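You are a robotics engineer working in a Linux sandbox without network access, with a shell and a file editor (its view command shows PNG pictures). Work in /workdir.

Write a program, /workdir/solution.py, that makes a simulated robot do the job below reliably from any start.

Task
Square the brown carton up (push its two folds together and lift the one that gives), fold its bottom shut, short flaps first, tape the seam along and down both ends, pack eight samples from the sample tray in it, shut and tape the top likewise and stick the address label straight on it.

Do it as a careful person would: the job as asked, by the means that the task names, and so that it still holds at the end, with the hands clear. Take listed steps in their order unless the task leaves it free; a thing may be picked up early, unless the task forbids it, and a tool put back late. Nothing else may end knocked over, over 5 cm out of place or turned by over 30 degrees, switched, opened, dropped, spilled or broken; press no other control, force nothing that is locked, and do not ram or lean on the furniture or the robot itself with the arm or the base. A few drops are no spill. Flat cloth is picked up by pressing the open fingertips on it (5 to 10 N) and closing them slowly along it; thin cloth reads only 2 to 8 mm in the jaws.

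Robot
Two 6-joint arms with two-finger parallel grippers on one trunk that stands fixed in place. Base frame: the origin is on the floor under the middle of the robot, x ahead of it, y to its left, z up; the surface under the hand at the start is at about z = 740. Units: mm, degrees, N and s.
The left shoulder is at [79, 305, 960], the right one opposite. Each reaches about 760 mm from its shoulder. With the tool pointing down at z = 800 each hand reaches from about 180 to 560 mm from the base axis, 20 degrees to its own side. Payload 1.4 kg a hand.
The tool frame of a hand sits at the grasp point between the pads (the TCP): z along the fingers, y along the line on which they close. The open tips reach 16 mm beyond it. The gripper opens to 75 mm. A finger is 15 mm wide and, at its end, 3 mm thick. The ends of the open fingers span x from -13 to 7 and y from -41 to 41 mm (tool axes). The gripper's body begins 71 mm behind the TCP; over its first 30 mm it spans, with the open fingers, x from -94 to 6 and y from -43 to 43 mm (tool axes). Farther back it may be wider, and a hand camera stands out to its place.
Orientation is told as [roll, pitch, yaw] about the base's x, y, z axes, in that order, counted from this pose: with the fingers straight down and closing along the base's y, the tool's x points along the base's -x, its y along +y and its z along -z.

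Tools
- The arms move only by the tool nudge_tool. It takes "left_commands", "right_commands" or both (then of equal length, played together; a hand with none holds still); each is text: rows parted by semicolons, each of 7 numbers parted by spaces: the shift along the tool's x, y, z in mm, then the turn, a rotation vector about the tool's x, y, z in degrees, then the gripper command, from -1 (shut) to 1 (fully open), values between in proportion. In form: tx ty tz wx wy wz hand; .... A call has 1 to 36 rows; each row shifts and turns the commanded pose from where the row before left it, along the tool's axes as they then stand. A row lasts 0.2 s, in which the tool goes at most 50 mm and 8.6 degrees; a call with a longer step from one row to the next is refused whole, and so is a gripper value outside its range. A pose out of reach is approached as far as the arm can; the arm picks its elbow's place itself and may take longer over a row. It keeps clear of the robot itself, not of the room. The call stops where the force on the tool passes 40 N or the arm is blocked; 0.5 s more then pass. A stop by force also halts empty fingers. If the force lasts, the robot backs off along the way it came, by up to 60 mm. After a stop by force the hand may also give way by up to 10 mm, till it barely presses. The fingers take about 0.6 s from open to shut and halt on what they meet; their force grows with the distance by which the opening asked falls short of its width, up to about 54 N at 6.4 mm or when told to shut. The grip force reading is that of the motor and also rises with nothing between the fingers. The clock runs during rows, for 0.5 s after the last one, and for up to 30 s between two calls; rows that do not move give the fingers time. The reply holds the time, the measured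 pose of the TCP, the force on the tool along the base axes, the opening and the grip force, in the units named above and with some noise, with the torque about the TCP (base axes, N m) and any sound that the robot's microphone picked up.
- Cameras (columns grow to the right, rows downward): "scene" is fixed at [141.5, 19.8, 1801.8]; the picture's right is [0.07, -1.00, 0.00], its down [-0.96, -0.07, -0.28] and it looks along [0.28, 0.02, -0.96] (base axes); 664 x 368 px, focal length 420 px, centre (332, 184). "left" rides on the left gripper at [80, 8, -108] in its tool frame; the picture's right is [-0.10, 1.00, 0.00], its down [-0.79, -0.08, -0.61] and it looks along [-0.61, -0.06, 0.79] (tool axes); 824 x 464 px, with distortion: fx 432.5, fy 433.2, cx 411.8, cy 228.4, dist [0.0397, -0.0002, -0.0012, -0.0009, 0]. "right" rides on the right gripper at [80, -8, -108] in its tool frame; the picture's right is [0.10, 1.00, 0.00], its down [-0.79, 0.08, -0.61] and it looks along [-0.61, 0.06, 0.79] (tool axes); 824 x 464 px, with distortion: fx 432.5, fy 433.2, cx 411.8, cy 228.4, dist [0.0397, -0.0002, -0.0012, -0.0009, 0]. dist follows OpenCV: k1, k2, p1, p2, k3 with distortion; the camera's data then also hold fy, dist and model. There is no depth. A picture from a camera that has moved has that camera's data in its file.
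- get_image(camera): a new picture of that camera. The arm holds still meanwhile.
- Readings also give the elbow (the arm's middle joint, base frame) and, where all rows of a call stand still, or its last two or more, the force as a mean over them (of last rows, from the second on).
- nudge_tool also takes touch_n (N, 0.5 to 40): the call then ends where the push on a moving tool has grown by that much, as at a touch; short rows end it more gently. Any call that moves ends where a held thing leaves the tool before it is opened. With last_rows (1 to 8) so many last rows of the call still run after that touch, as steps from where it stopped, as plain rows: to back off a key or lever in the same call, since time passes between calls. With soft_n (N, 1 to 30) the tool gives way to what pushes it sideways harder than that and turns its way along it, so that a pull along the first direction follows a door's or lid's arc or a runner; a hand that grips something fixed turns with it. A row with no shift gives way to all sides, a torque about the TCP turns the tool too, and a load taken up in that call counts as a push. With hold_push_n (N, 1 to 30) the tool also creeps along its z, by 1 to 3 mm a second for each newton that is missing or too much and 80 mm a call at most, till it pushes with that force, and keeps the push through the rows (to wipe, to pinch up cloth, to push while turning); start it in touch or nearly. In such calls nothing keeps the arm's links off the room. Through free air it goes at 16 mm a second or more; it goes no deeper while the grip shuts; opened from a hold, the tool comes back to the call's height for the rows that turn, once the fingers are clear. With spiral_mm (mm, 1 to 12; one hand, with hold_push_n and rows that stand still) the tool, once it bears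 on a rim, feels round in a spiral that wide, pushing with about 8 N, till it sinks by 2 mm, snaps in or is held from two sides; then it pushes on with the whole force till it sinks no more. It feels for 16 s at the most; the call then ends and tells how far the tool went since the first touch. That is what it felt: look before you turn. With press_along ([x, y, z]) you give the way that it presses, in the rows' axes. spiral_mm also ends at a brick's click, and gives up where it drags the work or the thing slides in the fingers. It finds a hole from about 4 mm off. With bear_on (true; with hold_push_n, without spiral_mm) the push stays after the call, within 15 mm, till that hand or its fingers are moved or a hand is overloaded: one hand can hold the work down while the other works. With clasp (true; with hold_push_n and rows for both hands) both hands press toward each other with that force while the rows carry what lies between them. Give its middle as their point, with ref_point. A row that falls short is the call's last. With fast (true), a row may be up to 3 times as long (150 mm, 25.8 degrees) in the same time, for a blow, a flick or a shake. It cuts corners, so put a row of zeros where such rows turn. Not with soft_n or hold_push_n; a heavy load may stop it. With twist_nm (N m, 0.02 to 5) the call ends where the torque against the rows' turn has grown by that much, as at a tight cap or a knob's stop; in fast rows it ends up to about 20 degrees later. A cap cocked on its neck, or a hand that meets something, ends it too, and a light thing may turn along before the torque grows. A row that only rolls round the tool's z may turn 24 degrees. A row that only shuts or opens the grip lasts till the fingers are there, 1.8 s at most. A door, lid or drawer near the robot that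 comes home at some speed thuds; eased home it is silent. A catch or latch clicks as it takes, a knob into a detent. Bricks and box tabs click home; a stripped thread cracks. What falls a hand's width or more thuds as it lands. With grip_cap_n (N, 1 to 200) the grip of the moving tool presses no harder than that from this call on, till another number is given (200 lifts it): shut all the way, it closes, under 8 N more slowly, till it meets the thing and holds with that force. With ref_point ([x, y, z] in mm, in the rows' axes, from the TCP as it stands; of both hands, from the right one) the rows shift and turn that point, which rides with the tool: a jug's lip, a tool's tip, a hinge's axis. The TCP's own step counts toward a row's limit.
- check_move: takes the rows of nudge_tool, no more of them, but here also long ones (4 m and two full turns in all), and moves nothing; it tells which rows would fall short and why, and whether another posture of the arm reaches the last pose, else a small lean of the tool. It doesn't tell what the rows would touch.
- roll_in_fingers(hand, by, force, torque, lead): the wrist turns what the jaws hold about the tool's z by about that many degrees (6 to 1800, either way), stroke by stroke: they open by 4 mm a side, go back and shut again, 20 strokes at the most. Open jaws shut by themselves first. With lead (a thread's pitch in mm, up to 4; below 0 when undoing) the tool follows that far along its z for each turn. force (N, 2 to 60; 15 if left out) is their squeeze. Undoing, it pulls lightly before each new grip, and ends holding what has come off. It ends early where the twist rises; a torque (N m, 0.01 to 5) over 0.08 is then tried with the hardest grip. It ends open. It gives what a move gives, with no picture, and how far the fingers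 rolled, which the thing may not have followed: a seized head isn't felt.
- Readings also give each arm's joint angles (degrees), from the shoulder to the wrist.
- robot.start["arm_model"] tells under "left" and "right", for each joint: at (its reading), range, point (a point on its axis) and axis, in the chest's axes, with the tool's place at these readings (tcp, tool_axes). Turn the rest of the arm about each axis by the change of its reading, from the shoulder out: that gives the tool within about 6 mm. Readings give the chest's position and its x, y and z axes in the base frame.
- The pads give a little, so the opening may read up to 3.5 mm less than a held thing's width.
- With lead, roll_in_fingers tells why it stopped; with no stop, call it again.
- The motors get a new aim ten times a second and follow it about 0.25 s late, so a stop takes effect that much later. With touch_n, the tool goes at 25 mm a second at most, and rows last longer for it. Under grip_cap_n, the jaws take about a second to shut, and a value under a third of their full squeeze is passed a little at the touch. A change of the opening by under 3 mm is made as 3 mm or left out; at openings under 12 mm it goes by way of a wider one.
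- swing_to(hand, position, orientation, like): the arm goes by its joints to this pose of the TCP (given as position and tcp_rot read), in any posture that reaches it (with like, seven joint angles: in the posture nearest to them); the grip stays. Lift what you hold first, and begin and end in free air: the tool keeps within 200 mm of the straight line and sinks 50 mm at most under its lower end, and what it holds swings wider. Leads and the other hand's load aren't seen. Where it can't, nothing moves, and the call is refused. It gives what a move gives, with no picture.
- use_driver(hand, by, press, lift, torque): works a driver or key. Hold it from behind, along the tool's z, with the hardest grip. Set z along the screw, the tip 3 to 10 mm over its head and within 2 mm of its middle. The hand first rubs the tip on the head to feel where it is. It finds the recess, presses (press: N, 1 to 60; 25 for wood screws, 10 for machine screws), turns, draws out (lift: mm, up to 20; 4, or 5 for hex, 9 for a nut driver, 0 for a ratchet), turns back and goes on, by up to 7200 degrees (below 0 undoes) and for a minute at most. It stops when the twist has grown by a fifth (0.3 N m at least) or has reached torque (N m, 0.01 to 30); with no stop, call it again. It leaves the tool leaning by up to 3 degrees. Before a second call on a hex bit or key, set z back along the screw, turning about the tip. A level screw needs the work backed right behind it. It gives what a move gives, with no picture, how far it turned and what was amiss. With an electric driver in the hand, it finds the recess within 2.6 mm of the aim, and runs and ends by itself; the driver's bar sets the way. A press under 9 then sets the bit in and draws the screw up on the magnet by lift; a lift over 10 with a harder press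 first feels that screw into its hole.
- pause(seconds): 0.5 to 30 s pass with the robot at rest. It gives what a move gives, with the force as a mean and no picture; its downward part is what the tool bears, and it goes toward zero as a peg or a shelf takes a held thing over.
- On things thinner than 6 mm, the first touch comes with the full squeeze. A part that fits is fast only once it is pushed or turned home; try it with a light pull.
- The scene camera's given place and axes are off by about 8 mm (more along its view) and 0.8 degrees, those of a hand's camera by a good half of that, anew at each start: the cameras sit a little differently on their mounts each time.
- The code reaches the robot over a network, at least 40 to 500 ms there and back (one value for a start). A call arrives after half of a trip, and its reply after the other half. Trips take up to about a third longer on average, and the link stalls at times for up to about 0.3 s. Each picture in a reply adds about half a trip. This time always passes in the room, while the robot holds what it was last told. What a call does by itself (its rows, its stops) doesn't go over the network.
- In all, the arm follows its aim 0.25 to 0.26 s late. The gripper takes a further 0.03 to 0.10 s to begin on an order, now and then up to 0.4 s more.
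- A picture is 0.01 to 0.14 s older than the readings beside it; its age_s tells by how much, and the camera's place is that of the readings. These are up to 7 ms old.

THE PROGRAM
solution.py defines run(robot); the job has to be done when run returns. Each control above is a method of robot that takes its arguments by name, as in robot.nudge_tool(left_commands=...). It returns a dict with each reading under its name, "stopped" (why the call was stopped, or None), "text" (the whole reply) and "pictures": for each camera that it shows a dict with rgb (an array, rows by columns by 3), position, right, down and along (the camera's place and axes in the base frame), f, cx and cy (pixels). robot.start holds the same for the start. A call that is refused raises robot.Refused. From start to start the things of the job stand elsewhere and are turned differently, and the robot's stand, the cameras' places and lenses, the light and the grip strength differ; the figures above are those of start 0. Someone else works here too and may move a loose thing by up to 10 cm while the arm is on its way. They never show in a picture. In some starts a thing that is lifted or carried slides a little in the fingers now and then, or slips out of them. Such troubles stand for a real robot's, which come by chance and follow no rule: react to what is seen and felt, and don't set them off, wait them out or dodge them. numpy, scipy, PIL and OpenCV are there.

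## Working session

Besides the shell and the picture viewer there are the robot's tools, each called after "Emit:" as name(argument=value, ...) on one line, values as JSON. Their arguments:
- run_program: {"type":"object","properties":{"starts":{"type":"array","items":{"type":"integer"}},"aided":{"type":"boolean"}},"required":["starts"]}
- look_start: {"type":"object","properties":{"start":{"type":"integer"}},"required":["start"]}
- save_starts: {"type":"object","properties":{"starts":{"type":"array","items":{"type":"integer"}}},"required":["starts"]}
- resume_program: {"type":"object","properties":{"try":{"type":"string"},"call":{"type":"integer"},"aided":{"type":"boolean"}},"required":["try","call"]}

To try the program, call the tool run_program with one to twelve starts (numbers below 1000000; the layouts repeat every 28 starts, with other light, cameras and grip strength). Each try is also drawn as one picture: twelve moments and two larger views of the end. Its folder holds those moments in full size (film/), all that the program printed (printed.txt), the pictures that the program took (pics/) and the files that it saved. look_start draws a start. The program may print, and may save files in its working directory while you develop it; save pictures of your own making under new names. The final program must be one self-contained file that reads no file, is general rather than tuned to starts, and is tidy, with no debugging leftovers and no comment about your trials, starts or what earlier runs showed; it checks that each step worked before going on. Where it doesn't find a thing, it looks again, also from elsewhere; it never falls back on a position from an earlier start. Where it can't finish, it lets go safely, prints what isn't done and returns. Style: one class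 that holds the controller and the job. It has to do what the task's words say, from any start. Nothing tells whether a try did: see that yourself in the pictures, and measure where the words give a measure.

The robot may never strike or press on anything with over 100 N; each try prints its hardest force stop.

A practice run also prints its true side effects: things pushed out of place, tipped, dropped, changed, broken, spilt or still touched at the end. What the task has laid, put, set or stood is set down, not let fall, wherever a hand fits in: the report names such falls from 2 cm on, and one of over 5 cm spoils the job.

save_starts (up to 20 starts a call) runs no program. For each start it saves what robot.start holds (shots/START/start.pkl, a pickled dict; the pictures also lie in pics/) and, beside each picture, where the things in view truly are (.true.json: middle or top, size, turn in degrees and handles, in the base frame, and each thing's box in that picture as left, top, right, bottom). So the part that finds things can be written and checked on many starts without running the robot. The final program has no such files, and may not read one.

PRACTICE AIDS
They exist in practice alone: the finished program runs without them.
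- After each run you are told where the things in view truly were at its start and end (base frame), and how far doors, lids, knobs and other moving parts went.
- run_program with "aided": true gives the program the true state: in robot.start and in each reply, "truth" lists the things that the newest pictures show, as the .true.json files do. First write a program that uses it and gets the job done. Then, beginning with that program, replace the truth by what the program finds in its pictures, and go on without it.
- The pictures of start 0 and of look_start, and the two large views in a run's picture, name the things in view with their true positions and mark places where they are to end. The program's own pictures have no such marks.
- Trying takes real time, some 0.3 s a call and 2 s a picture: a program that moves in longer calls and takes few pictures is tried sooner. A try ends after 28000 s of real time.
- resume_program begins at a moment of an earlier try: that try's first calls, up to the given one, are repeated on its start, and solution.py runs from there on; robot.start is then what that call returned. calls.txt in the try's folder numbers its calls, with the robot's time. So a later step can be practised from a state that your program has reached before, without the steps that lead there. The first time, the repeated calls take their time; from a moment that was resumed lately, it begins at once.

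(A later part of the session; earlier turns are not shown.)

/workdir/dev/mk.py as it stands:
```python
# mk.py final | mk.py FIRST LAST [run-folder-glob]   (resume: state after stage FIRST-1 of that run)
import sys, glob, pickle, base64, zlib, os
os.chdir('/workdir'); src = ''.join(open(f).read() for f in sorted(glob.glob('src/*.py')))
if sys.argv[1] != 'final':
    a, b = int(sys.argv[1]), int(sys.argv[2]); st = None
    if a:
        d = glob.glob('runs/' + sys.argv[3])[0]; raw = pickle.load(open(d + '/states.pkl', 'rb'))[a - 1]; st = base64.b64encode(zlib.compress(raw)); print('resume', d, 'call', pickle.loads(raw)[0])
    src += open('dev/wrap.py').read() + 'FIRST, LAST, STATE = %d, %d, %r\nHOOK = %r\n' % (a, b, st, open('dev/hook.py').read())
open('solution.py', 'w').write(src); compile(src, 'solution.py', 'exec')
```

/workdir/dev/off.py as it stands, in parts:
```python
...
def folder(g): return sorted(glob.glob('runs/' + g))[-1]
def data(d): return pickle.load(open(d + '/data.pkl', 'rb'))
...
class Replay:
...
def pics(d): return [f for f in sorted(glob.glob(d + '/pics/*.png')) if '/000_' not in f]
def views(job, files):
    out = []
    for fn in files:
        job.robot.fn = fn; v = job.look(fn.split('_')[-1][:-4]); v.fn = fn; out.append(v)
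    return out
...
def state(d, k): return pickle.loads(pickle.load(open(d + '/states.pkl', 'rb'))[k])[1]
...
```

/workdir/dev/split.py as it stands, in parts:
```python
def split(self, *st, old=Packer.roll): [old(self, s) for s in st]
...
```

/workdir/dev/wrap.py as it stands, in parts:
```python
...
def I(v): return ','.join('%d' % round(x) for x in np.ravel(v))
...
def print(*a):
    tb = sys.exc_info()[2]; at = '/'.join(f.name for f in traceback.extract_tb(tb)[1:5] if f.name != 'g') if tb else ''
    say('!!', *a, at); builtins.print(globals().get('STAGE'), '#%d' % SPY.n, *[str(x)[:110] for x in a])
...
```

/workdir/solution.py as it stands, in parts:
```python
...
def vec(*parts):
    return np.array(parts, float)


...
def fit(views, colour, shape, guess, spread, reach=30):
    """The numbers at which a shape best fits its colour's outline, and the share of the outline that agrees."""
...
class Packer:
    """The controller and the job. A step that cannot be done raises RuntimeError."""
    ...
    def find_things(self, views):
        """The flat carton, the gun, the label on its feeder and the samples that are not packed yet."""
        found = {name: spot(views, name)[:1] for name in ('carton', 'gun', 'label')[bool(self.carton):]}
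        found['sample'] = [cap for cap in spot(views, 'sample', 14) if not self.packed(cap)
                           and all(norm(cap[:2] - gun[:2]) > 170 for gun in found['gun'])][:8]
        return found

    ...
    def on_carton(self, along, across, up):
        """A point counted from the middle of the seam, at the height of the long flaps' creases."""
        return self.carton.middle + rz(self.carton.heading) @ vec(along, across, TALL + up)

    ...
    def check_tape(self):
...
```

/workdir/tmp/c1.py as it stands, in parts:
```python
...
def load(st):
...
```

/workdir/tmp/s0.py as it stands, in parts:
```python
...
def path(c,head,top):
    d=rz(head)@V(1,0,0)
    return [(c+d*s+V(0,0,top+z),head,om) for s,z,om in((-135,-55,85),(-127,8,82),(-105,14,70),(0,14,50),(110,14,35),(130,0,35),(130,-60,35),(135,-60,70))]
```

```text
                                                                                                                   ~~~~~^^^^^
  File "solution.py", line 1266, in print
    say('!!', *a, at); builtins.print(globals().get('STAGE'), '#%d' % SPY.n, *[str(x)[:110] for x in a])
    ~~~^^^^^^^^^^^^^^
  File "solution.py", line 1249, in say
    def say(*a): print(*a, file=LOG); LOG.flush()
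                 ~~~~~^^^^^^^^^^^^^^
TypeError: print() got an unexpected keyword argument 'file'

start 47: the program crashed; ended at 0 s after 0 calls; force stops 0; side effects: none; picture: runs/082_start47/film.png
truly, at the start (base frame, mm): brown carton middle [500.0, 149.0, 742.0], turned -90.0 degrees; sample middle [486.0, 441.0, 768.0], turned -88.0 degrees; brown carton inside top [450.0, 149.0, 818.0], turned -90.0 degrees; sample middle [486.0, 357.0, 768.0], turned -81.0 degrees; sample middle [408.0, 357.0, 768.0], turned -95.0 degrees; sample middle [642.0, 357.0, 768.0], turned -78.0 degrees; sample middle [564.0, 441.0, 768.0], turned -99.0 degrees; sample middle [408.0, 441.0, 768.0], turned -102.0 degrees; sample middle [564.0, 357.0, 768.0], turned -92.0 degrees; sample middle [642.0, 441.0, 768.0], turned -85.0 degrees; address label middle [535.0, -364.0, 820.0], turned -90.0 degrees; brown carton back bottom flap middle [406.0, -1.0, 751.0], turned to 0.0 degrees (shut 90.0, open 0.0); brown carton front bottom flap middle [406.0, 149.0, 742.0], turned to 0.0 degrees (shut 90.0, open 0.0); brown carton back wall middle [500.0, -1.0, 751.0], turned to 178.0 degrees (shut 90.0, open 0.0); sample tray middle [525.0, 399.0, 746.0], turned -90.0 degrees; brown carton left bottom flap middle [410.0, 184.0, 748.0], turned to 0.0 degrees (shut 90.0, open 0.0)
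truly, at the end (base frame, mm): brown carton middle [500.0, 149.0, 742.0], turned -90.0 degrees; sample middle [486.0, 441.0, 768.0], turned -88.0 degrees; brown carton inside top [450.0, 149.0, 818.0], turned -90.0 degrees; sample middle [486.0, 357.0, 768.0], turned -81.0 degrees; sample middle [408.0, 357.0, 768.0], turned -95.0 degrees; sample middle [642.0, 357.0, 768.0], turned -78.0 degrees; sample middle [564.0, 441.0, 768.0], turned -99.0 degrees; sample middle [408.0, 441.0, 768.0], turned -102.0 degrees; sample middle [564.0, 357.0, 768.0], turned -92.0 degrees; sample middle [642.0, 441.0, 768.0], turned -85.0 degrees; address label middle [535.0, -364.0, 820.0], turned -90.0 degrees; brown carton back bottom flap middle [406.0, -1.0, 751.0], turned to 0.0 degrees (shut 90.0, open 0.0); brown carton front bottom flap middle [406.0, 149.0, 742.0], turned to 0.0 degrees (shut 90.0, open 0.0); brown carton back wall middle [500.0, -1.0, 751.0], turned to 178.0 degrees (shut 90.0, open 0.0); sample tray middle [525.0, 399.0, 746.0], turned -90.0 degrees; brown carton left bottom flap middle [410.0, 184.0, 748.0], turned to 0.0 degrees (shut 90.0, open 0.0)
truly, parts that move: brown carton back bottom flap turns from 90 (shut) to 0 (open) degrees: 0 at the start, 0 to 0 on the way, 0 at the end; brown carton front bottom flap turns from 90 (shut) to 0 (open) degrees: 0 at the start, 0 to 0 on the way, 0 at the end; brown carton back wall turns from 90 (shut) to 0 (open) degrees: 178 at the start, 178 to 178 on the way, 178 at the end; brown carton left bottom flap turns from 90 (shut) to 0 (open) degrees: 0 at the start, 0 to 0 on the way, 0 at the end
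Traceback (most recent call last):
  File "solution.py", line 1277, in run
    say('== %d %s #%d t%.0f' % (k, getattr(step, 'func', step).__name__, spy.n, job.reply['time'])); globals()['STAGE'] = k; job.attempt(step)
    ~~~^^^^^^^^^^^^^^^^^^^^^^^^^^^^^^^^^^^^^^^^^^^^^^^^^^^^^^^^^^^^^^^^^^^^^^^^^^^^^^^^^^^^^^^^^^^^
  File "solution.py", line 1249, in say
    def say(*a): print(*a, file=LOG); LOG.flush()
                 ~~~~~^^^^^^^^^^^^^^
TypeError: print() got an unexpected keyword argument 'file'

During handling of the above exception, another exception occurred:

Traceback (most recent call last):
  File "solution.py", line 1282, in run
    msg = 'FAIL #%d %r %s' % (spy.n, e, [(f.name, f.lineno) for f in traceback.extract_tb(e.__traceback__)][1:6]); print(msg)
                                                                                                                   ~~~~~^^^^^
  File "solution.py", line 1266, in print
    say('!!', *a, at); builtins.print(globals().get('STAGE'), '#%d' % SPY.n, *[str(x)[:110] for x in a])
    ~~~^^^^^^^^^^^^^^
  File "solution.py", line 1249, in say
    def say(*a): print(*a, file=LOG); LOG.flush()
                 ~~~~~^^^^^^^^^^^^^^
TypeError: print() got an unexpected keyword argument 'file'

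start 51: the program crashed; ended at 0 s after 0 calls; force stops 0; side effects: none; picture: runs/082_start51/film.png
truly, at the start (base frame, mm): brown carton middle [455.0, 94.0, 742.0], turned -97.0 degrees; sample middle [535.0, 439.0, 768.0], turned -23.0 degrees; brown carton inside top [406.0, 101.0, 818.0], turned -97.0 degrees; sample middle [429.0, 396.0, 768.0], turned -19.0 degrees; sample middle [479.0, 293.0, 768.0], turned -26.0 degrees; sample middle [564.0, 512.0, 768.0], turned -9.0 degrees; sample middle [485.0, 542.0, 768.0], turned -16.0 degrees; sample middle [507.0, 366.0, 768.0], turned -12.0 degrees; sample middle [401.0, 324.0, 768.0], turned -33.0 degrees; sample middle [457.0, 469.0, 768.0], turned -30.0 degrees; address label middle [485.0, -414.0, 820.0], turned -90.0 degrees; brown carton back bottom flap middle [342.0, -42.0, 751.0], turned to 0.0 degrees (shut 90.0, open 0.0); brown carton front bottom flap middle [362.0, 106.0, 742.0], turned to 0.0 degrees (shut 90.0, open 0.0); brown carton left bottom flap middle [370.0, 141.0, 748.0], turned to 0.0 degrees (shut 90.0, open 0.0); brown carton back wall middle [435.0, -54.0, 751.0], turned to 178.0 degrees (shut 90.0, open 0.0); brown carton left wall middle [460.0, 129.0, 748.0], turned to 2.0 degrees (shut 90.0, open 0.0)
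truly, at the end (base frame, mm): brown carton middle [455.0, 94.0, 742.0], turned -97.0 degrees; sample middle [535.0, 439.0, 768.0], turned -23.0 degrees; brown carton inside top [406.0, 101.0, 818.0], turned -97.0 degrees; sample middle [429.0, 396.0, 768.0], turned -19.0 degrees; sample middle [479.0, 293.0, 768.0], turned -26.0 degrees; sample middle [564.0, 512.0, 768.0], turned -9.0 degrees; sample middle [485.0, 542.0, 768.0], turned -16.0 degrees; sample middle [507.0, 366.0, 768.0], turned -12.0 degrees; sample middle [401.0, 324.0, 768.0], turned -33.0 degrees; sample middle [457.0, 469.0, 768.0], turned -30.0 degrees; address label middle [485.0, -414.0, 820.0], turned -90.0 degrees; brown carton back bottom flap middle [342.0, -42.0, 751.0], turned to 0.0 degrees (shut 90.0, open 0.0); brown carton front bottom flap middle [362.0, 106.0, 742.0], turned to 0.0 degrees (shut 90.0, open 0.0); brown carton left bottom flap middle [370.0, 141.0, 748.0], turned to 0.0 degrees (shut 90.0, open 0.0); brown carton back wall middle [435.0, -54.0, 751.0], turned to 178.0 degrees (shut 90.0, open 0.0); brown carton left wall middle [460.0, 129.0, 748.0], turned to 2.0 degrees (shut 90.0, open 0.0)
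truly, parts that move: brown carton back bottom flap turns from 90 (shut) to 0 (open) degrees: 0 at the start, 0 to 0 on the way, 0 at the end; brown carton front bottom flap turns from 90 (shut) to 0 (open) degrees: 0 at the start, 0 to 0 on the way, 0 at the end; brown carton left bottom flap turns from 90 (shut) to 0 (open) degrees: 0 at the start, 0 to 0 on the way, 0 at the end; brown carton back wall turns from 90 (shut) to 0 (open) degrees: 178 at the start, 178 to 178 on the way, 178 at the end; brown carton left wall turns from 90 (shut) to 0 (open) degrees: 2 at the start, 2 to 2 on the way, 2 at the end
Traceback (most recent call last):
  File "solution.py", line 1277, in run
    say('== %d %s #%d t%.0f' % (k, getattr(step, 'func', step).__name__, spy.n, job.reply['time'])); globals()['STAGE'] = k; job.attempt(step)
    ~~~^^^^^^^^^^^^^^^^^^^^^^^^^^^^^^^^^^^^^^^^^^^^^^^^^^^^^^^^^^^^^^^^^^^^^^^^^^^^^^^^^^^^^^^^^^^^
  File "solution.py", line 1249, in say
    def say(*a): print(*a, file=LOG); LOG.flush()
                 ~~~~~^^^^^^^^^^^^^^
TypeError: print() got an unexpected keyword argument 'file'

During handling of the above exception, another exception occurred:

Traceback (most recent call last):
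  File "solution.py", line 1282, in run
    msg = 'FAIL #%d %r %s' % (spy.n, e, [(f.name, f.lineno) for f in traceback.extract_tb(e.__traceback__)][1:6]); print(msg)
                                                                                                                   ~~~~~^^^^^
  File "solution.py", line 1266, in print
    say('!!', *a, at); builtins.print(globals().get('STAGE'), '#%d' % SPY.n, *[str(x)[:110] for x in a])
    ~~~^^^^^^^^^^^^^^
  File "solution.py", line 1249, in say
    def say(*a): print(*a, file=LOG); LOG.flush()
                 ~~~~~^^^^^^^^^^^^^^
TypeError: print() got an unexpected keyword argument 'file'
```

```bash
cd /workdir; sed -i 's/def say(\*a): print(\*a, file=LOG)/def say(*a): builtins.print(*a, file=LOG)/' dev/wrap.py; python dev/mk.py 0 30
cat > dev/smoke.py <<'EOF'
# runs solution.py against a fake robot that shows the start pictures: catches harness errors
import pickle, os, runpy, re, numpy as np
os.makedirs('/workdir/tmp/smoke', exist_ok=True); os.chdir('/workdir/tmp/smoke'); G = runpy.run_path('/workdir/solution.py')
class R:
    class Refused(Exception): pass
    start = pickle.load(open('/workdir/shots/0/start.pkl', 'rb')); n = 0
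    def __getattr__(s, k):
        def f(**kw):
            R.n += 1
            return {**s.start, 'text': '', 'stopped': 'smoke stop' if R.n > 6 else None}
        return f
G['run'](R()); print(R.n, 'calls'); os.path.exists('log.txt') and print(open('log.txt').read()[:600])
EOF
python dev/smoke.py; rm -rf runs/082_*
```

```text
0 #9 Mishap: smoke stop
0 #10 Mishap: smoke stop
0 #11 Mishap: smoke stop
0 #11 FAIL #11 RuntimeError('a step failed time and again') [('attempt', 1224)]
Traceback (most recent call last):
  File "/workdir/solution.py", line 1277, in run
    say('== %d %s #%d t%.0f' % (k, getattr(step, 'func', step).__name__, spy.n, job.reply['time'])); globals()['STAGE'] = k; job.attempt(step)
                                                                                                                             ~~~~~~~~~~~^^^^^^
  File "/workdir/solution.py", line 1224, in attempt
    raise RuntimeError('a step failed time and again')
RuntimeError: a step failed time and again

During handling of the above exception, another exception occurred:

Traceback (most recent call last):
  File "/workdir/dev/smoke.py", line 12, in <module>
    G['run'](R()); print(R.n, 'calls'); os.path.exists('log.txt') and print(open('log.txt').read()[:600])
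    ~~~~~~~~^^^^^
  File "/workdir/solution.py", line 1283, in run
    for cam in ('scene',) + HANDS: spy.get_image(camera=cam)
                                   ~~~~~~~~~~~~~^^^^^^^^^^^^
  File "/workdir/solution.py", line 1255, in f
    fr = [x for x in traceback.extract_stack()[:-1] if x.name not in ('play', 'move', 'travel', 'run', '<module>', 'wait', 'look', '<listcomp>', 'g', '<lambda>', 'jaws', 'both')][-1]
         ~~~~~~~~~~~~~~~~~~~~~~~~~~~~~~~~~~~~~~~~~~~~~~~~~~~~~~~~~~~~~~~~~~~~~~~~~~~~~~~~~~~~~~~~~~~~~~~~~~~~~~~~~~~~~~~~~~~~~~~~~~~~~~~~~~~~~~~~~~~~~~~~~~~~~~~~~~~~~~~~~~~~~~~~~^^^^
IndexError: list index out of range
```

```bash
cd /workdir; sed -i "s/'travel', 'run', '<module>'/'travel', '<module>'/" dev/wrap.py; python dev/mk.py 0 30
cat > dev/smoke.py <<'EOF'
# smoke.py [run]: runs solution.py against the recorded replies and pictures of a run (matched loosely): catches coding errors
import pickle, os, runpy, glob, json, sys, cv2, numpy as np
d = sorted(glob.glob('/workdir/runs/' + sys.argv[1]))[-1]; D = pickle.load(open(d + '/data.pkl', 'rb'))
P = [f for f in sorted(glob.glob(d + '/pics/*.png')) if '/000_' not in f]
for c, f in zip([c for c in D if c['cam']][::-1], P[::-1]): c['fn'] = f
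os.makedirs('/workdir/tmp/smoke', exist_ok=True); os.chdir('/workdir/tmp/smoke'); G = runpy.run_path('/workdir/solution.py')
class R:
    class Refused(Exception): pass
    start = pickle.load(open('/workdir/shots/%d/start.pkl' % (int(d.split('start')[1]) % 28), 'rb')); n = 0; last = start
    def __getattr__(s, k):
        def f(**kw):
            if k == 'get_image':
                R.n = next((i for i in range(R.n, len(D)) if D[i]['cam'] == kw['camera']), None) or max(i for i in range(len(D)) if D[i]['cam'] == kw['camera']); fn = D[R.n]['fn']; R.n += 1
                j = json.load(open(fn[:-4] + '.json')); j['rgb'] = cv2.imread(fn)[..., ::-1]; j['position'] = np.array(j['position']); return {'pictures': {kw['camera']: j}, 'text': ''}
            if R.n < len(D) and not D[R.n]['cam']: R.last = D[R.n]['r']; R.n += 1
            return R.last
        return f
G['run'](R()); os.path.exists('log.txt') and print(open('log.txt').read()[-int(os.environ.get('N', 900)):])
EOF
timeout 500 python dev/smoke.py 056_start22 2>&1 | cut -c1-200 | tail -22
cat > tmp/t6.py <<'EOF'
exec(open('dev/off.py').read())
d=folder('081*'); p=pics(d); job=Packer.__new__(Packer); vars(job).update(state(d,10)); job.robot=Replay(d); job.seen=job.carton; job.travel=lambda **k: 0
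V=views(job,p[1:4]); W=views(job,p[4:7]); job.view_carton=lambda *a: V; job.look=lambda c: V[0]
old=tape_depth
def tape_depth(*a): r=old(*a); print(I(100*np.array(r)),end=' '); return r
t=time.time(); job.check_tape(); print(time.time()-t)
x,y,z=job.on_carton(0,-34,1); print(x,y,fit(W,'white',partial(label_shape,z=z),vec(x,y,job.carton.heading),vec(15,15,8),40), job.carton.heading)
print(job.find_things(V))
EOF
python tmp/t6.py
```

```text
1 #84 Mishap: the carton does not show as it should
1 #101 Mishap: the carton does not show as it should
1 #118 Mishap: the carton does not show as it should
1 #118 FAIL #118 RuntimeError('a step failed time and again') [('attempt', 1224)]
== 0 survey #0 t0
gun 357.6,-373.1,-0.1 label 365.2,-519.8,-0.6 corr -301,128
== 1 square_up #60 t86
#64 carton 407,-81,746 hd -81.0 cor 2.0 0,0,0,0 ok 1.00/3 | T ('409,0,742', -80.0) lb:0 bb:0 rb:-0 lw:2 fb:0
#70 carton 439,-84,746 hd -89.9 cor 2.0 0,0,0,0 ok 0.97/3 | T None lb:0 bb:0 fb:0 lw:2
!! Mishap: the carton does not show as it should square_up/line_up
!! Mishap: the carton does not show as it should look_around
!! Mishap: the carton does not show as it should look_around
!! FAIL #118 RuntimeError('a step failed time and again') [('attempt', 1224)] attempt

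32 32,37,32 42,49,42 51,53,51 55,55,55 57,54,36,57 56,53,35,56 52,39 48 44 41    0.29671335220336914
422.38428133294695 -73.43918871004047 (array([422.7, -75.6,  16.1]), np.float64(0.6344086021505376)) 16.191284047012477
{'gun': [], 'label': [array([ 252.2, -646.7,   -9.7])], 'sample': [array([ 229.9, -373.5,    0. ]), array([ 315.1, -373.5,    0. ])]}
```

```bash
cd /workdir && ls && ls runs | tail -5 && wc -l src/* && cat dev/mk.py && cat dev/hook.py
```

```text
bak
dev
pics
runs
shots
solution.py
src
start0
tmp
078_start22
079_start22
080_start22
081_start22
x024
  167 src/a_math.py
   92 src/b_shapes.py
  201 src/c_vision.py
  214 src/d_ctl.py
  157 src/e_see.py
  120 src/f_square.py
   85 src/g_shut.py
   83 src/h_tape.py
   70 src/i_pack.py
   51 src/y_run.py
 1240 total
# mk.py final | mk.py FIRST LAST [run-folder-glob]   (resume: state after stage FIRST-1 of that run)
import sys, glob, pickle, base64, zlib, os
os.chdir('/workdir'); src = ''.join(open(f).read() for f in sorted(glob.glob('src/*.py')))
if sys.argv[1] != 'final':
    a, b = int(sys.argv[1]), int(sys.argv[2]); st = None
    if a:
        d = glob.glob('runs/' + sys.argv[3])[0]; raw = pickle.load(open(d + '/states.pkl', 'rb'))[a - 1]; st = base64.b64encode(zlib.compress(raw)); print('resume', d, 'call', pickle.loads(raw)[0])
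    src += open('dev/wrap.py').read() + 'FIRST, LAST, STATE = %d, %d, %r\nHOOK = %r\n' % (a, b, st, open('dev/hook.py').read())
open('solution.py', 'w').write(src); compile(src, 'solution.py', 'exec')
def after(job, name, fn):
    old = getattr(Packer, name)
    def g(self, *a, **k):
        r = old(self, *a, **k)
        try: fn(self, r, *a)
        except Exception as e: say('hook', name, repr(e))
        return r
    g.__name__ = name; setattr(Packer, name, g)
def flaps(): return ' '.join('%s%s:%.0f' % (t['name'].split()[2][0], t['name'].split()[3][0], t['now']) for t in SPY.truth if t['name'].endswith(('flap', 'left wall')))
globals()['flaps'] = flaps
oldfit = fit
def fit2(*a, oldfit=oldfit, **k):
    r = oldfit(*a, **k); who = sys._getframe(1).f_code.co_name
    if who in ('take', 'label'): say('#%d %s fit' % (SPY.n, who), I(a[3]), F1(r[0] - a[3]), '%.2f' % r[1]); return r
    if a[1] != 'card': return r
    SPY.fits = getattr(SPY, '__dict__').get('fits', []) + [r[1]]; return r
globals()['fit'] = fit2
def fc(j, r, *a):
    c = j.carton; t = SPY.T('brown carton')
    say('#%d carton' % SPY.n, I(c.middle), 'hd %.1f cor %.1f' % (c.heading, c.corner), I(c.upper), 'ok %.2f/%d' % (max(SPY.fits), len(SPY.fits)), '| T', t and (I(t['centre']), t['yaw']), flaps()); SPY.fits = []
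after(job, 'find_carton', fc)
def sv(j, r): say('gun', F1(j.thing('gun')), 'label', F1(j.thing('label')), 'corr', I(j.corridor(450))); SPY.fits = []
after(job, 'survey', sv)
def troll(truth):
    T = lambda n: ([t for t in truth if t['name'].endswith(n)] + [None])[0]
    g, c = T('red tape gun'), T('brown carton')
    if not (g and c): return '-'
    hd = wrap(c['yaw'], 180); M = rz(hd); top = 927.5 if c['centre'][2] > 840 else 853.5
    C = vec(*c['centre'][:2], top + 3.5) - 76.75 * rz(c['yaw']) @ Y * (1 if c['centre'][2] < 840 else -1)
    a, b = (vec(*g['centre']) - C) @ M, (vec(*g['handles'][0]) - C) @ M; om = bearing((a[0] - b[0], b[2] - a[2])) + 10.4
    r = a + 140 * vec(cos(om), 0, -sin(om)) - 50 * vec(sin(om), 0, cos(om)); r[1] += (a[1] - b[1]) * 140 / 93
    return 'T om %.0f roller %s' % (om, I(r))
globals()['troll'] = troll
def rl(j, r, *a):
    c = SPY.T('brown carton'); M = rz(j.carton.heading)
    say('#%d roll' % SPY.n, I(a[-1]), 'rips', j.heard.count('rip'), 'lag', I(j.lag('right') @ M), 'F', I(np.array(j.reply['right_force']) @ M), 'snap' * j.heard.count('snap'), troll(SPY.truth), 'c', c and I([*c['centre'][:2], c['yaw']]), min([round(t['now']) for t in SPY.truth if t['name'].endswith('flap') and t['centre'][2] > 835] or [0]))
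after(job, 'roll', rl)
def tmid():
    c = SPY.T('brown carton')
    return c and (vec(*c['centre']) - 76.75 * rz(c['yaw']) @ Y * (1 if c['centre'][2] < 840 else -1), rz(wrap(c['yaw'], 180)), c['yaw'])
globals()['tmid'] = tmid
def jars():
    if not tmid(): return ''
    C, M, _ = tmid(); return ' '.join(I([*((vec(*t['centre']) - C) @ M)[:2], t['centre'][2]]) + ('/%d' % t['tilt'] if t.get('tilt', 0) > 2 else '') for t in SPY.truth if t['name'] == 'sample' and norm((vec(*t['centre']) - C)[:2]) < 125)
globals()['jars'] = jars
after(job, 'find_carton', lambda j, r, *a: jars() and say('   jars', jars()))
def lb(j, r, *a):
    t = SPY.T('address label')
    if t and tmid() and t['centre'][2] > 830: C, M, yaw = tmid(); say('   label', I((vec(*t['centre']) - C) @ M), 'yaw', wrap(t['yaw'] - yaw + 90, 180), t.get('tilt'), t.get('foot_top_z'))
after(job, 'find_carton', lb); after(job, 'press', lb)
def td(*a, old=tape_depth):
    r = old(*a); SPY.td = vars(SPY).get('td', []) + ['/'.join('%.0f' % (100 * v) for v in r) or '-']
    if len(SPY.td) == 14: say('   tape', *SPY.td[:8], '|', *SPY.td[8:11], '|', *SPY.td[11:]); SPY.td = []
    return r
globals()['tape_depth'] = td
```

```bash
cd /workdir && cat dev/wrap.py && python3 dev/mk.py 0 30 && cat src/a_math.py src/b_shapes.py
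```

```text
# ---------------- development harness (not in the final file)
import pickle, base64, zlib, traceback, time, sys
np.set_printoptions(precision=1, suppress=True, linewidth=190)
def I(v): return ','.join('%d' % round(x) for x in np.ravel(v))
def F1(v): return ','.join('%.1f' % x for x in np.ravel(v))
LOG = open('log.txt', 'w')
def say(*a): builtins.print(*a, file=LOG); LOG.flush()
class Spy:
    def __init__(s, robot, n): s.r, s.n, s.start, s.Refused, s.truth, s.data = robot, n, robot.start, robot.Refused, robot.start.get('truth', []), []
    def __getattr__(s, k):
        def f(**kw):
            r = getattr(s.r, k)(**kw); s.n += 1; s.truth = r.get('truth', s.truth)
            fr = [x for x in traceback.extract_stack()[:-1] if x.name not in ('play', 'move', 'travel', '<module>', 'wait', 'look', '<listcomp>', 'g', '<lambda>', 'jaws', 'both')][-1]
            j = s.job; d = dict(n=s.n, call=k, at='%s:%d' % (fr.name, fr.lineno), r={a: b for a, b in r.items() if a != 'pictures'}, cam=kw.get('camera'), hands=[h for h in HANDS if h + '_commands' in kw or kw.get('hand') == h], sent=dict(j.sent), goal={h: vars(g) for h, g in j.goal.items()})
            if k != 'get_image':
                j.reply = r; d['where'] = {h: j.where(h, j.goal[h].at) for h in HANDS}
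            s.data.append(d)
            return r
        return f
    def T(s, name): return ([t for t in s.truth if t['name'].endswith(name)] + [None])[0]
import builtins
def print(*a):
    tb = sys.exc_info()[2]; at = '/'.join(f.name for f in traceback.extract_tb(tb)[1:5] if f.name != 'g') if tb else ''
    say('!!', *a, at); builtins.print(globals().get('STAGE'), '#%d' % SPY.n, *[str(x)[:110] for x in a])
def run(robot):
    state = pickle.loads(zlib.decompress(base64.b64decode(STATE))) if STATE else None
    spy = Spy(robot, state[0] if state else 0)
    if state:
        job = Packer.__new__(Packer); vars(job).update(state[1]); job.robot = spy
    else: job = Packer(spy)
    spy.job = job; states = {}; globals()['SPY'] = spy
    exec(HOOK, globals(), dict(job=job))
    try:
        for k, (name, step) in list(enumerate(job.steps()))[FIRST:LAST + 1]:
            say('== %d %s #%d t%.0f' % (k, getattr(step, 'func', step).__name__, spy.n, job.reply['time'])); globals()['STAGE'] = k; job.attempt(step)
            keep = {a: b for a, b in vars(job).items() if a not in ('robot', 'views', 'scene')}; keep['reply'] = {a: b for a, b in job.reply.items() if a not in ('pictures', 'truth')}
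            states[k] = pickle.dumps((spy.n, keep)); pickle.dump(states, open('states.pkl', 'wb'))
        say('== done #%d t%.0f' % (spy.n, job.reply['time'])); print('done')
    except Exception as e:
        msg = 'FAIL #%d %r %s' % (spy.n, e, [(f.name, f.lineno) for f in traceback.extract_tb(e.__traceback__)][1:6]); print(msg)
        for cam in ('scene',) + HANDS: spy.get_image(camera=cam)
    pickle.dump(spy.data, open('data.pkl', 'wb'))
"""Squares, tapes, packs and labels a carton with two arms. Units: mm, degrees, N and s."""
from contextlib import contextmanager, suppress
from functools import partial
from itertools import combinations, product
from types import SimpleNamespace as Record

import cv2
import numpy as np
from scipy.optimize import least_squares

HANDS = ('left', 'right')
CAMERAS = (*HANDS, 'scene')
SIDE = {'left': 1, 'right': -1}
BASE = {hand: np.array([60, 300 * SIDE[hand], 960.0]) for hand in HANDS}
X, Y, Z = np.eye(3)
NONE = np.zeros(3)

# The arms: joint ranges, link lengths and weights (N), stiffness of the motors (N m/rad),
# and the give (degrees per N m) and play (degrees) of the gears, which the readings leave out.
LOW = np.array([-148, -88, 42, -87, 3, -117.0])
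HIGH = np.array([173, 118, 162, 87, 177, 117.0])
UPPER, FORE, CRANK = 264.0, np.hypot(245, 60), np.degrees(np.arctan2(60, 245))
WEIGHTS = np.array([0, 11.8, 8.8, 4.4, 3.4, 6.9])
STIFFNESS = np.array([300, 300, 300, 14, 12.5, 12])
GIVE = np.array([0, 0.045, 0.045, 0.42, 0.5, 0])
PLAY = np.array([0, 0, 0, 0.15, 0.16, 0])
DOWN = np.diag([-1.0, 1.0, -1.0])
WRIST = np.array([-44, 0, -166.3])
TIP = np.array([0, 0, 16.0])


def vec(*parts):
    return np.array(parts, float)


def norm(v):
    return np.linalg.norm(v, axis=-1)


def unit(v):
    return v / (norm(v)[..., None] + 1e-12)


def sin(a):
    return np.sin(np.radians(a))


def cos(a):
    return np.cos(np.radians(a))


def bearing(v):
    return np.degrees(np.arctan2(v[1], v[0]))


def wrap(a, period=360):
    return (a + period / 2) % period - period / 2


def rx(a):
    return np.array([[1, 0, 0], [0, cos(a), -sin(a)], [0, sin(a), cos(a)]])


def ry(a):
    return np.array([[cos(a), 0, sin(a)], [0, 1, 0], [-sin(a), 0, cos(a)]])


def rz(a):
    return np.array([[cos(a), -sin(a), 0], [sin(a), cos(a), 0], [0, 0, 1]])


def rotation(turn):
    return cv2.Rodrigues(np.radians(np.asarray(turn, float)))[0]


def turn_of(R):
    return np.degrees(cv2.Rodrigues(R)[0].ravel())


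def chain(hand, q):
    """The TCP, the tool's axes, and a point on and the direction of each joint's axis."""
    side = SIDE[hand]
    swing = rz(-side * q[0])
    shoulder = BASE[hand] + 20 * swing[:, 0]
    elbow = shoulder + swing @ ry(q[1]) @ vec(0, 0, UPPER)
    cuff = elbow + swing @ ry(q[1] + q[2] - 90) @ vec(245, 0, 60)
    bent = swing @ ry(q[1] + q[2] + q[3] - 180)
    wrist = cuff - 74 * bent[:, 2]
    R = bent @ rx(side * (q[4] - 90)) @ rz(side * q[5]) @ DOWN
    points = np.array([BASE[hand], shoulder, elbow, cuff, wrist, wrist])
    axes = np.array([-side * Z, *[swing[:, 1]] * 3, side * bent[:, 0], -side * R[:, 2]])
    return wrist - R @ WRIST, R, points, axes


def solve(hand, p, R):
    """The joint angles for a pose of the TCP, whatever their ranges."""
    side = SIDE[hand]
    wrist = p + R @ WRIST - BASE[hand]
    M = rz(-bearing(wrist)) @ R @ DOWN
    pitch = bearing((M[2, 2], M[0, 2]))
    out, up = norm(wrist[:2]) - 20 + 74 * sin(pitch), wrist[2] + 74 * cos(pitch)
    bend = np.degrees(np.arccos(np.clip((out ** 2 + up ** 2 - UPPER ** 2 - FORE ** 2) / (2 * UPPER * FORE), -1, 1)))
    lean = bearing((up, out)) - bearing((UPPER + FORE * cos(bend), FORE * sin(bend)))
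    return vec(-side * bearing(wrist), lean, bend + CRANK, pitch + 180 - lean - bend - CRANK,
               90 - side * np.degrees(np.arcsin(np.clip(M[1, 2], -1, 1))), side * bearing((M[1, 1], M[1, 0])))


def sag(hand, q):
    """How far the arm's weight turns each joint beyond its reading."""
    _, R, points, axes = chain(hand, q)
    middles = np.vstack([(points[:3] + points[1:4]) / 2, points[4] + 40 * SIDE[hand] * axes[4], points[4],
                         points[4] + 70 * R[:, 2]])
    torque = np.array([axes[j] @ np.cross(WEIGHTS[j:] @ (middles[j:] - points[j]), -Z) for j in range(6)]) / 1000
    return GIVE * torque + PLAY * np.tanh(torque / 0.05)


def place(hand, q, errors):
    """Where the tool truly is at the readings q, for an arm with these errors (see ERROR_SIZES)."""
    p, R, points, _ = chain(hand, q + sag(hand, q) + errors[:6])
    tilt = rotation([*errors[9:11], 0])
    return points[0] + errors[6:9] + tilt @ (p - points[0]), tilt @ R


def pose(point, R, grip=None, at=TIP, force=NONE):
    """A goal: the tool's point `at` lies at `point` and pushes there with `force`; `grip` is the opening."""
    return Record(p=point - R @ at, R=R, grip=grip, at=at, force=force)


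def shifted(goal, shift=NONE, back=0, grip=None):
    """The same goal without its force, moved by `shift` and drawn back along the fingers."""
    return pose(goal.p + shift + goal.R @ (goal.at - back * Z), goal.R, goal.grip if grip is None else grip, goal.at)


def between(a, b, t):
    start, end = a.p + a.R @ b.at, b.p + b.R @ b.at
    return pose(start + t * (end - start), a.R @ rotation(t * turn_of(a.R.T @ b.R)), b.grip, b.at,
                a.force + t * (b.force - a.force))


def shares(count):
    """Even steps up to 1, at least `count` of them."""
    return np.linspace(0, 1, int(count) + 2)[1:]


def row(hand, a, b):
    """The shift and turn along the tool's axes from one set of joint angles to another."""
    (p, R, _, _), (next_p, next_R, _, _) = chain(hand, a), chain(hand, b)
    return np.r_[R.T @ (next_p - p), turn_of(R.T @ next_R)]


def inward(hand, lean):
    """A hand that points down and toward the other one, with its camera on the outside."""
    return rx(-SIDE[hand] * lean) @ rz(-90 * SIDE[hand]) @ DOWN


def outward(hand, point):
    """The heading of a point as seen from an arm's base."""
    return bearing(point - BASE[hand])


def expect(fine, trouble):
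    if not fine:
        raise RuntimeError(trouble)


def altered(record, **changes):
    return Record(**{**vars(record), **changes})


def block(*spans):
    return np.array(list(product(*spans)), float)


def drum(x, y, radius, heights):
    return np.array([[x + radius * cos(a), y + radius * sin(a), z] for a in range(0, 360, 15) for z in heights])


def hand_bodies(opening):
    """Two fingers, the gripper's body, its motor and the camera, as convex bodies in the tool's frame."""
    finger = np.vstack([block((-6, 6), (0, 3), (16,)), block((-44, 7), (0, 16), (-42,)),
                        block((-92, 7), (0, 21), (-58, -71))]) + opening / 2 * Y
    return [finger, finger * vec(1, -1, 1), block((-94, 6), (-43, 43), (-71, -101)),
            block((-73, -15), (-29, 29), (-101, -195)), block((72, 104), (-24, 24), (-103, -135))]


def crowding(goal):
    """How far the hand's camera would come too near to the robot's trunk."""
    camera = goal.p + hand_bodies(0)[-1] @ goal.R.T
    return max(0, np.minimum(180 - camera[:, 0], 876 - camera[:, 2]).max())


TABLE, SAMPLE_TOP, LABEL_HEIGHT, GUN_HEIGHT = 740.0, 791.0, 820.0, 774.0
# The carton: half its inner length and width, half its height between the long flaps' creases, a flap, the board.
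LONG, WIDE, TALL, FLAP, BOARD = 110.0, 75.0, 56.5, 75.0, 3.5
# The tape gun as it lies, from its middle, with x toward its roller.
HANDLE, ROLLER, GUN_GRIP = vec(-55, -17, 0), vec(140, -50, 0), ry(-15) @ DOWN
# Where the fingers pinch a long flap: its side, the place along it and above its crease, and their slope.
RIGHT_FLAP, LEFT_FLAP = Record(side=-1, along=-82, up=36, slope=60), Record(side=1, along=-87, up=40, slope=72)
MID_FLAP, BENT_FLAP = Record(side=-1, along=0, up=42, slope=15), Record(side=-1, along=-84, up=40, slope=55)
# Where samples go, three on each short flap and two between them: the side of the seam, the fingers' tilt as they
# grip, enter and end, and the rank by distance of the sample that suits this tilt.
END_SLOTS = [Record(side=side, tilt=40, enter=36, end=42, rank=-1) for side in (-1, 1)]
END_SLOTS.append(Record(side=0, tilt=19, enter=11, end=22, rank=2))
MID_SLOTS = [Record(side=side, tilt=0, enter=0, end=0, rank=0) for side in (-1, 1)]


def laid(bodies, x, y, z, heading):
    return [vec(x, y, z) + body @ rz(heading).T for body in bodies]


def cap_shape(x, y, heading=0):
    return laid([drum(0, 0, 22.6, (-9.5, 0))], x, y, SAMPLE_TOP, heading)


def label_shape(x, y, heading, z=LABEL_HEIGHT):
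    return laid([block((-57, 57), (-38, 38), (0,))], x, y, z, heading)


def gun_shape(x, y, heading):
    """The gun's red parts: its handle and the hub of its roll."""
    return laid([block((-151, -26), (-27.5, -6.5), (-15, 15)), drum(36, 9, 37.3, (25,))], x, y, GUN_HEIGHT, heading)


def boards(corner, upper, lower):
    """The carton about its middle, x along its length. Its flaps' angles go: right, far end, left, near end."""
    corners = block((-1, 1), (-1, 1))[[0, 2, 3, 1]] @ [LONG * X, WIDE * rz(corner) @ X]
    parts = []
    for k, ends in enumerate(np.stack([corners, np.roll(corners, -1, 0)], 1)):
        along = unit(ends[1] - ends[0])
        out = np.cross(along, Z)
        middle, half = ends.mean(0) + BOARD / 2 * out, norm(ends[1] - ends[0]) / 2
        parts.append(middle + block((-half, half), (-BOARD / 2, BOARD / 2), (-TALL, TALL)) @ [along, out, Z])
        for up, angle in ((Z, upper[k]), (-Z, lower[k])):
            axes = [along, cos(angle) * out + sin(angle) * up, cos(angle) * up - sin(angle) * out]
            parts.append(middle + (TALL - k % 2 * BOARD) * up
                         + block((2 - half, half - 2), (-BOARD / 2, BOARD / 2), (0, FLAP)) @ axes)
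    return parts


def carton_shape(carton):
    """The carton as it rests on the table: on its lower 'flaps', on a long 'side' or on an 'end'."""
    attitude = {'flaps': np.eye(3), 'side': rx(90), 'end': ry(90) @ rz(90 - carton.corner)}[carton.on]
    parts = np.array(boards(carton.corner, carton.upper, carton.lower)) @ attitude.T
    return laid(parts, *carton.middle[:2], TABLE - parts[..., 2].min(), carton.heading)


def on_flap(carton, hold, grip, down=0):
    M = rz(carton.heading)
    flap = M @ rx(hold.side * carton.upper[1 + hold.side])
    crease = carton.middle + M @ (vec(hold.along, 0, TALL - down) + hold.side * WIDE * rz(carton.corner) @ X)
    return pose(crease + flap @ vec(0, hold.side * BOARD / 2, hold.up), flap @ ry(-hold.slope) @ DOWN, grip)


def flat_carton(x, y, heading):
    return Record(middle=vec(x, y, TABLE), heading=heading, corner=2, on='side', upper=np.zeros(4), lower=np.zeros(4))


def flat_shape(x, y, heading):
    return carton_shape(flat_carton(x, y, heading))
```

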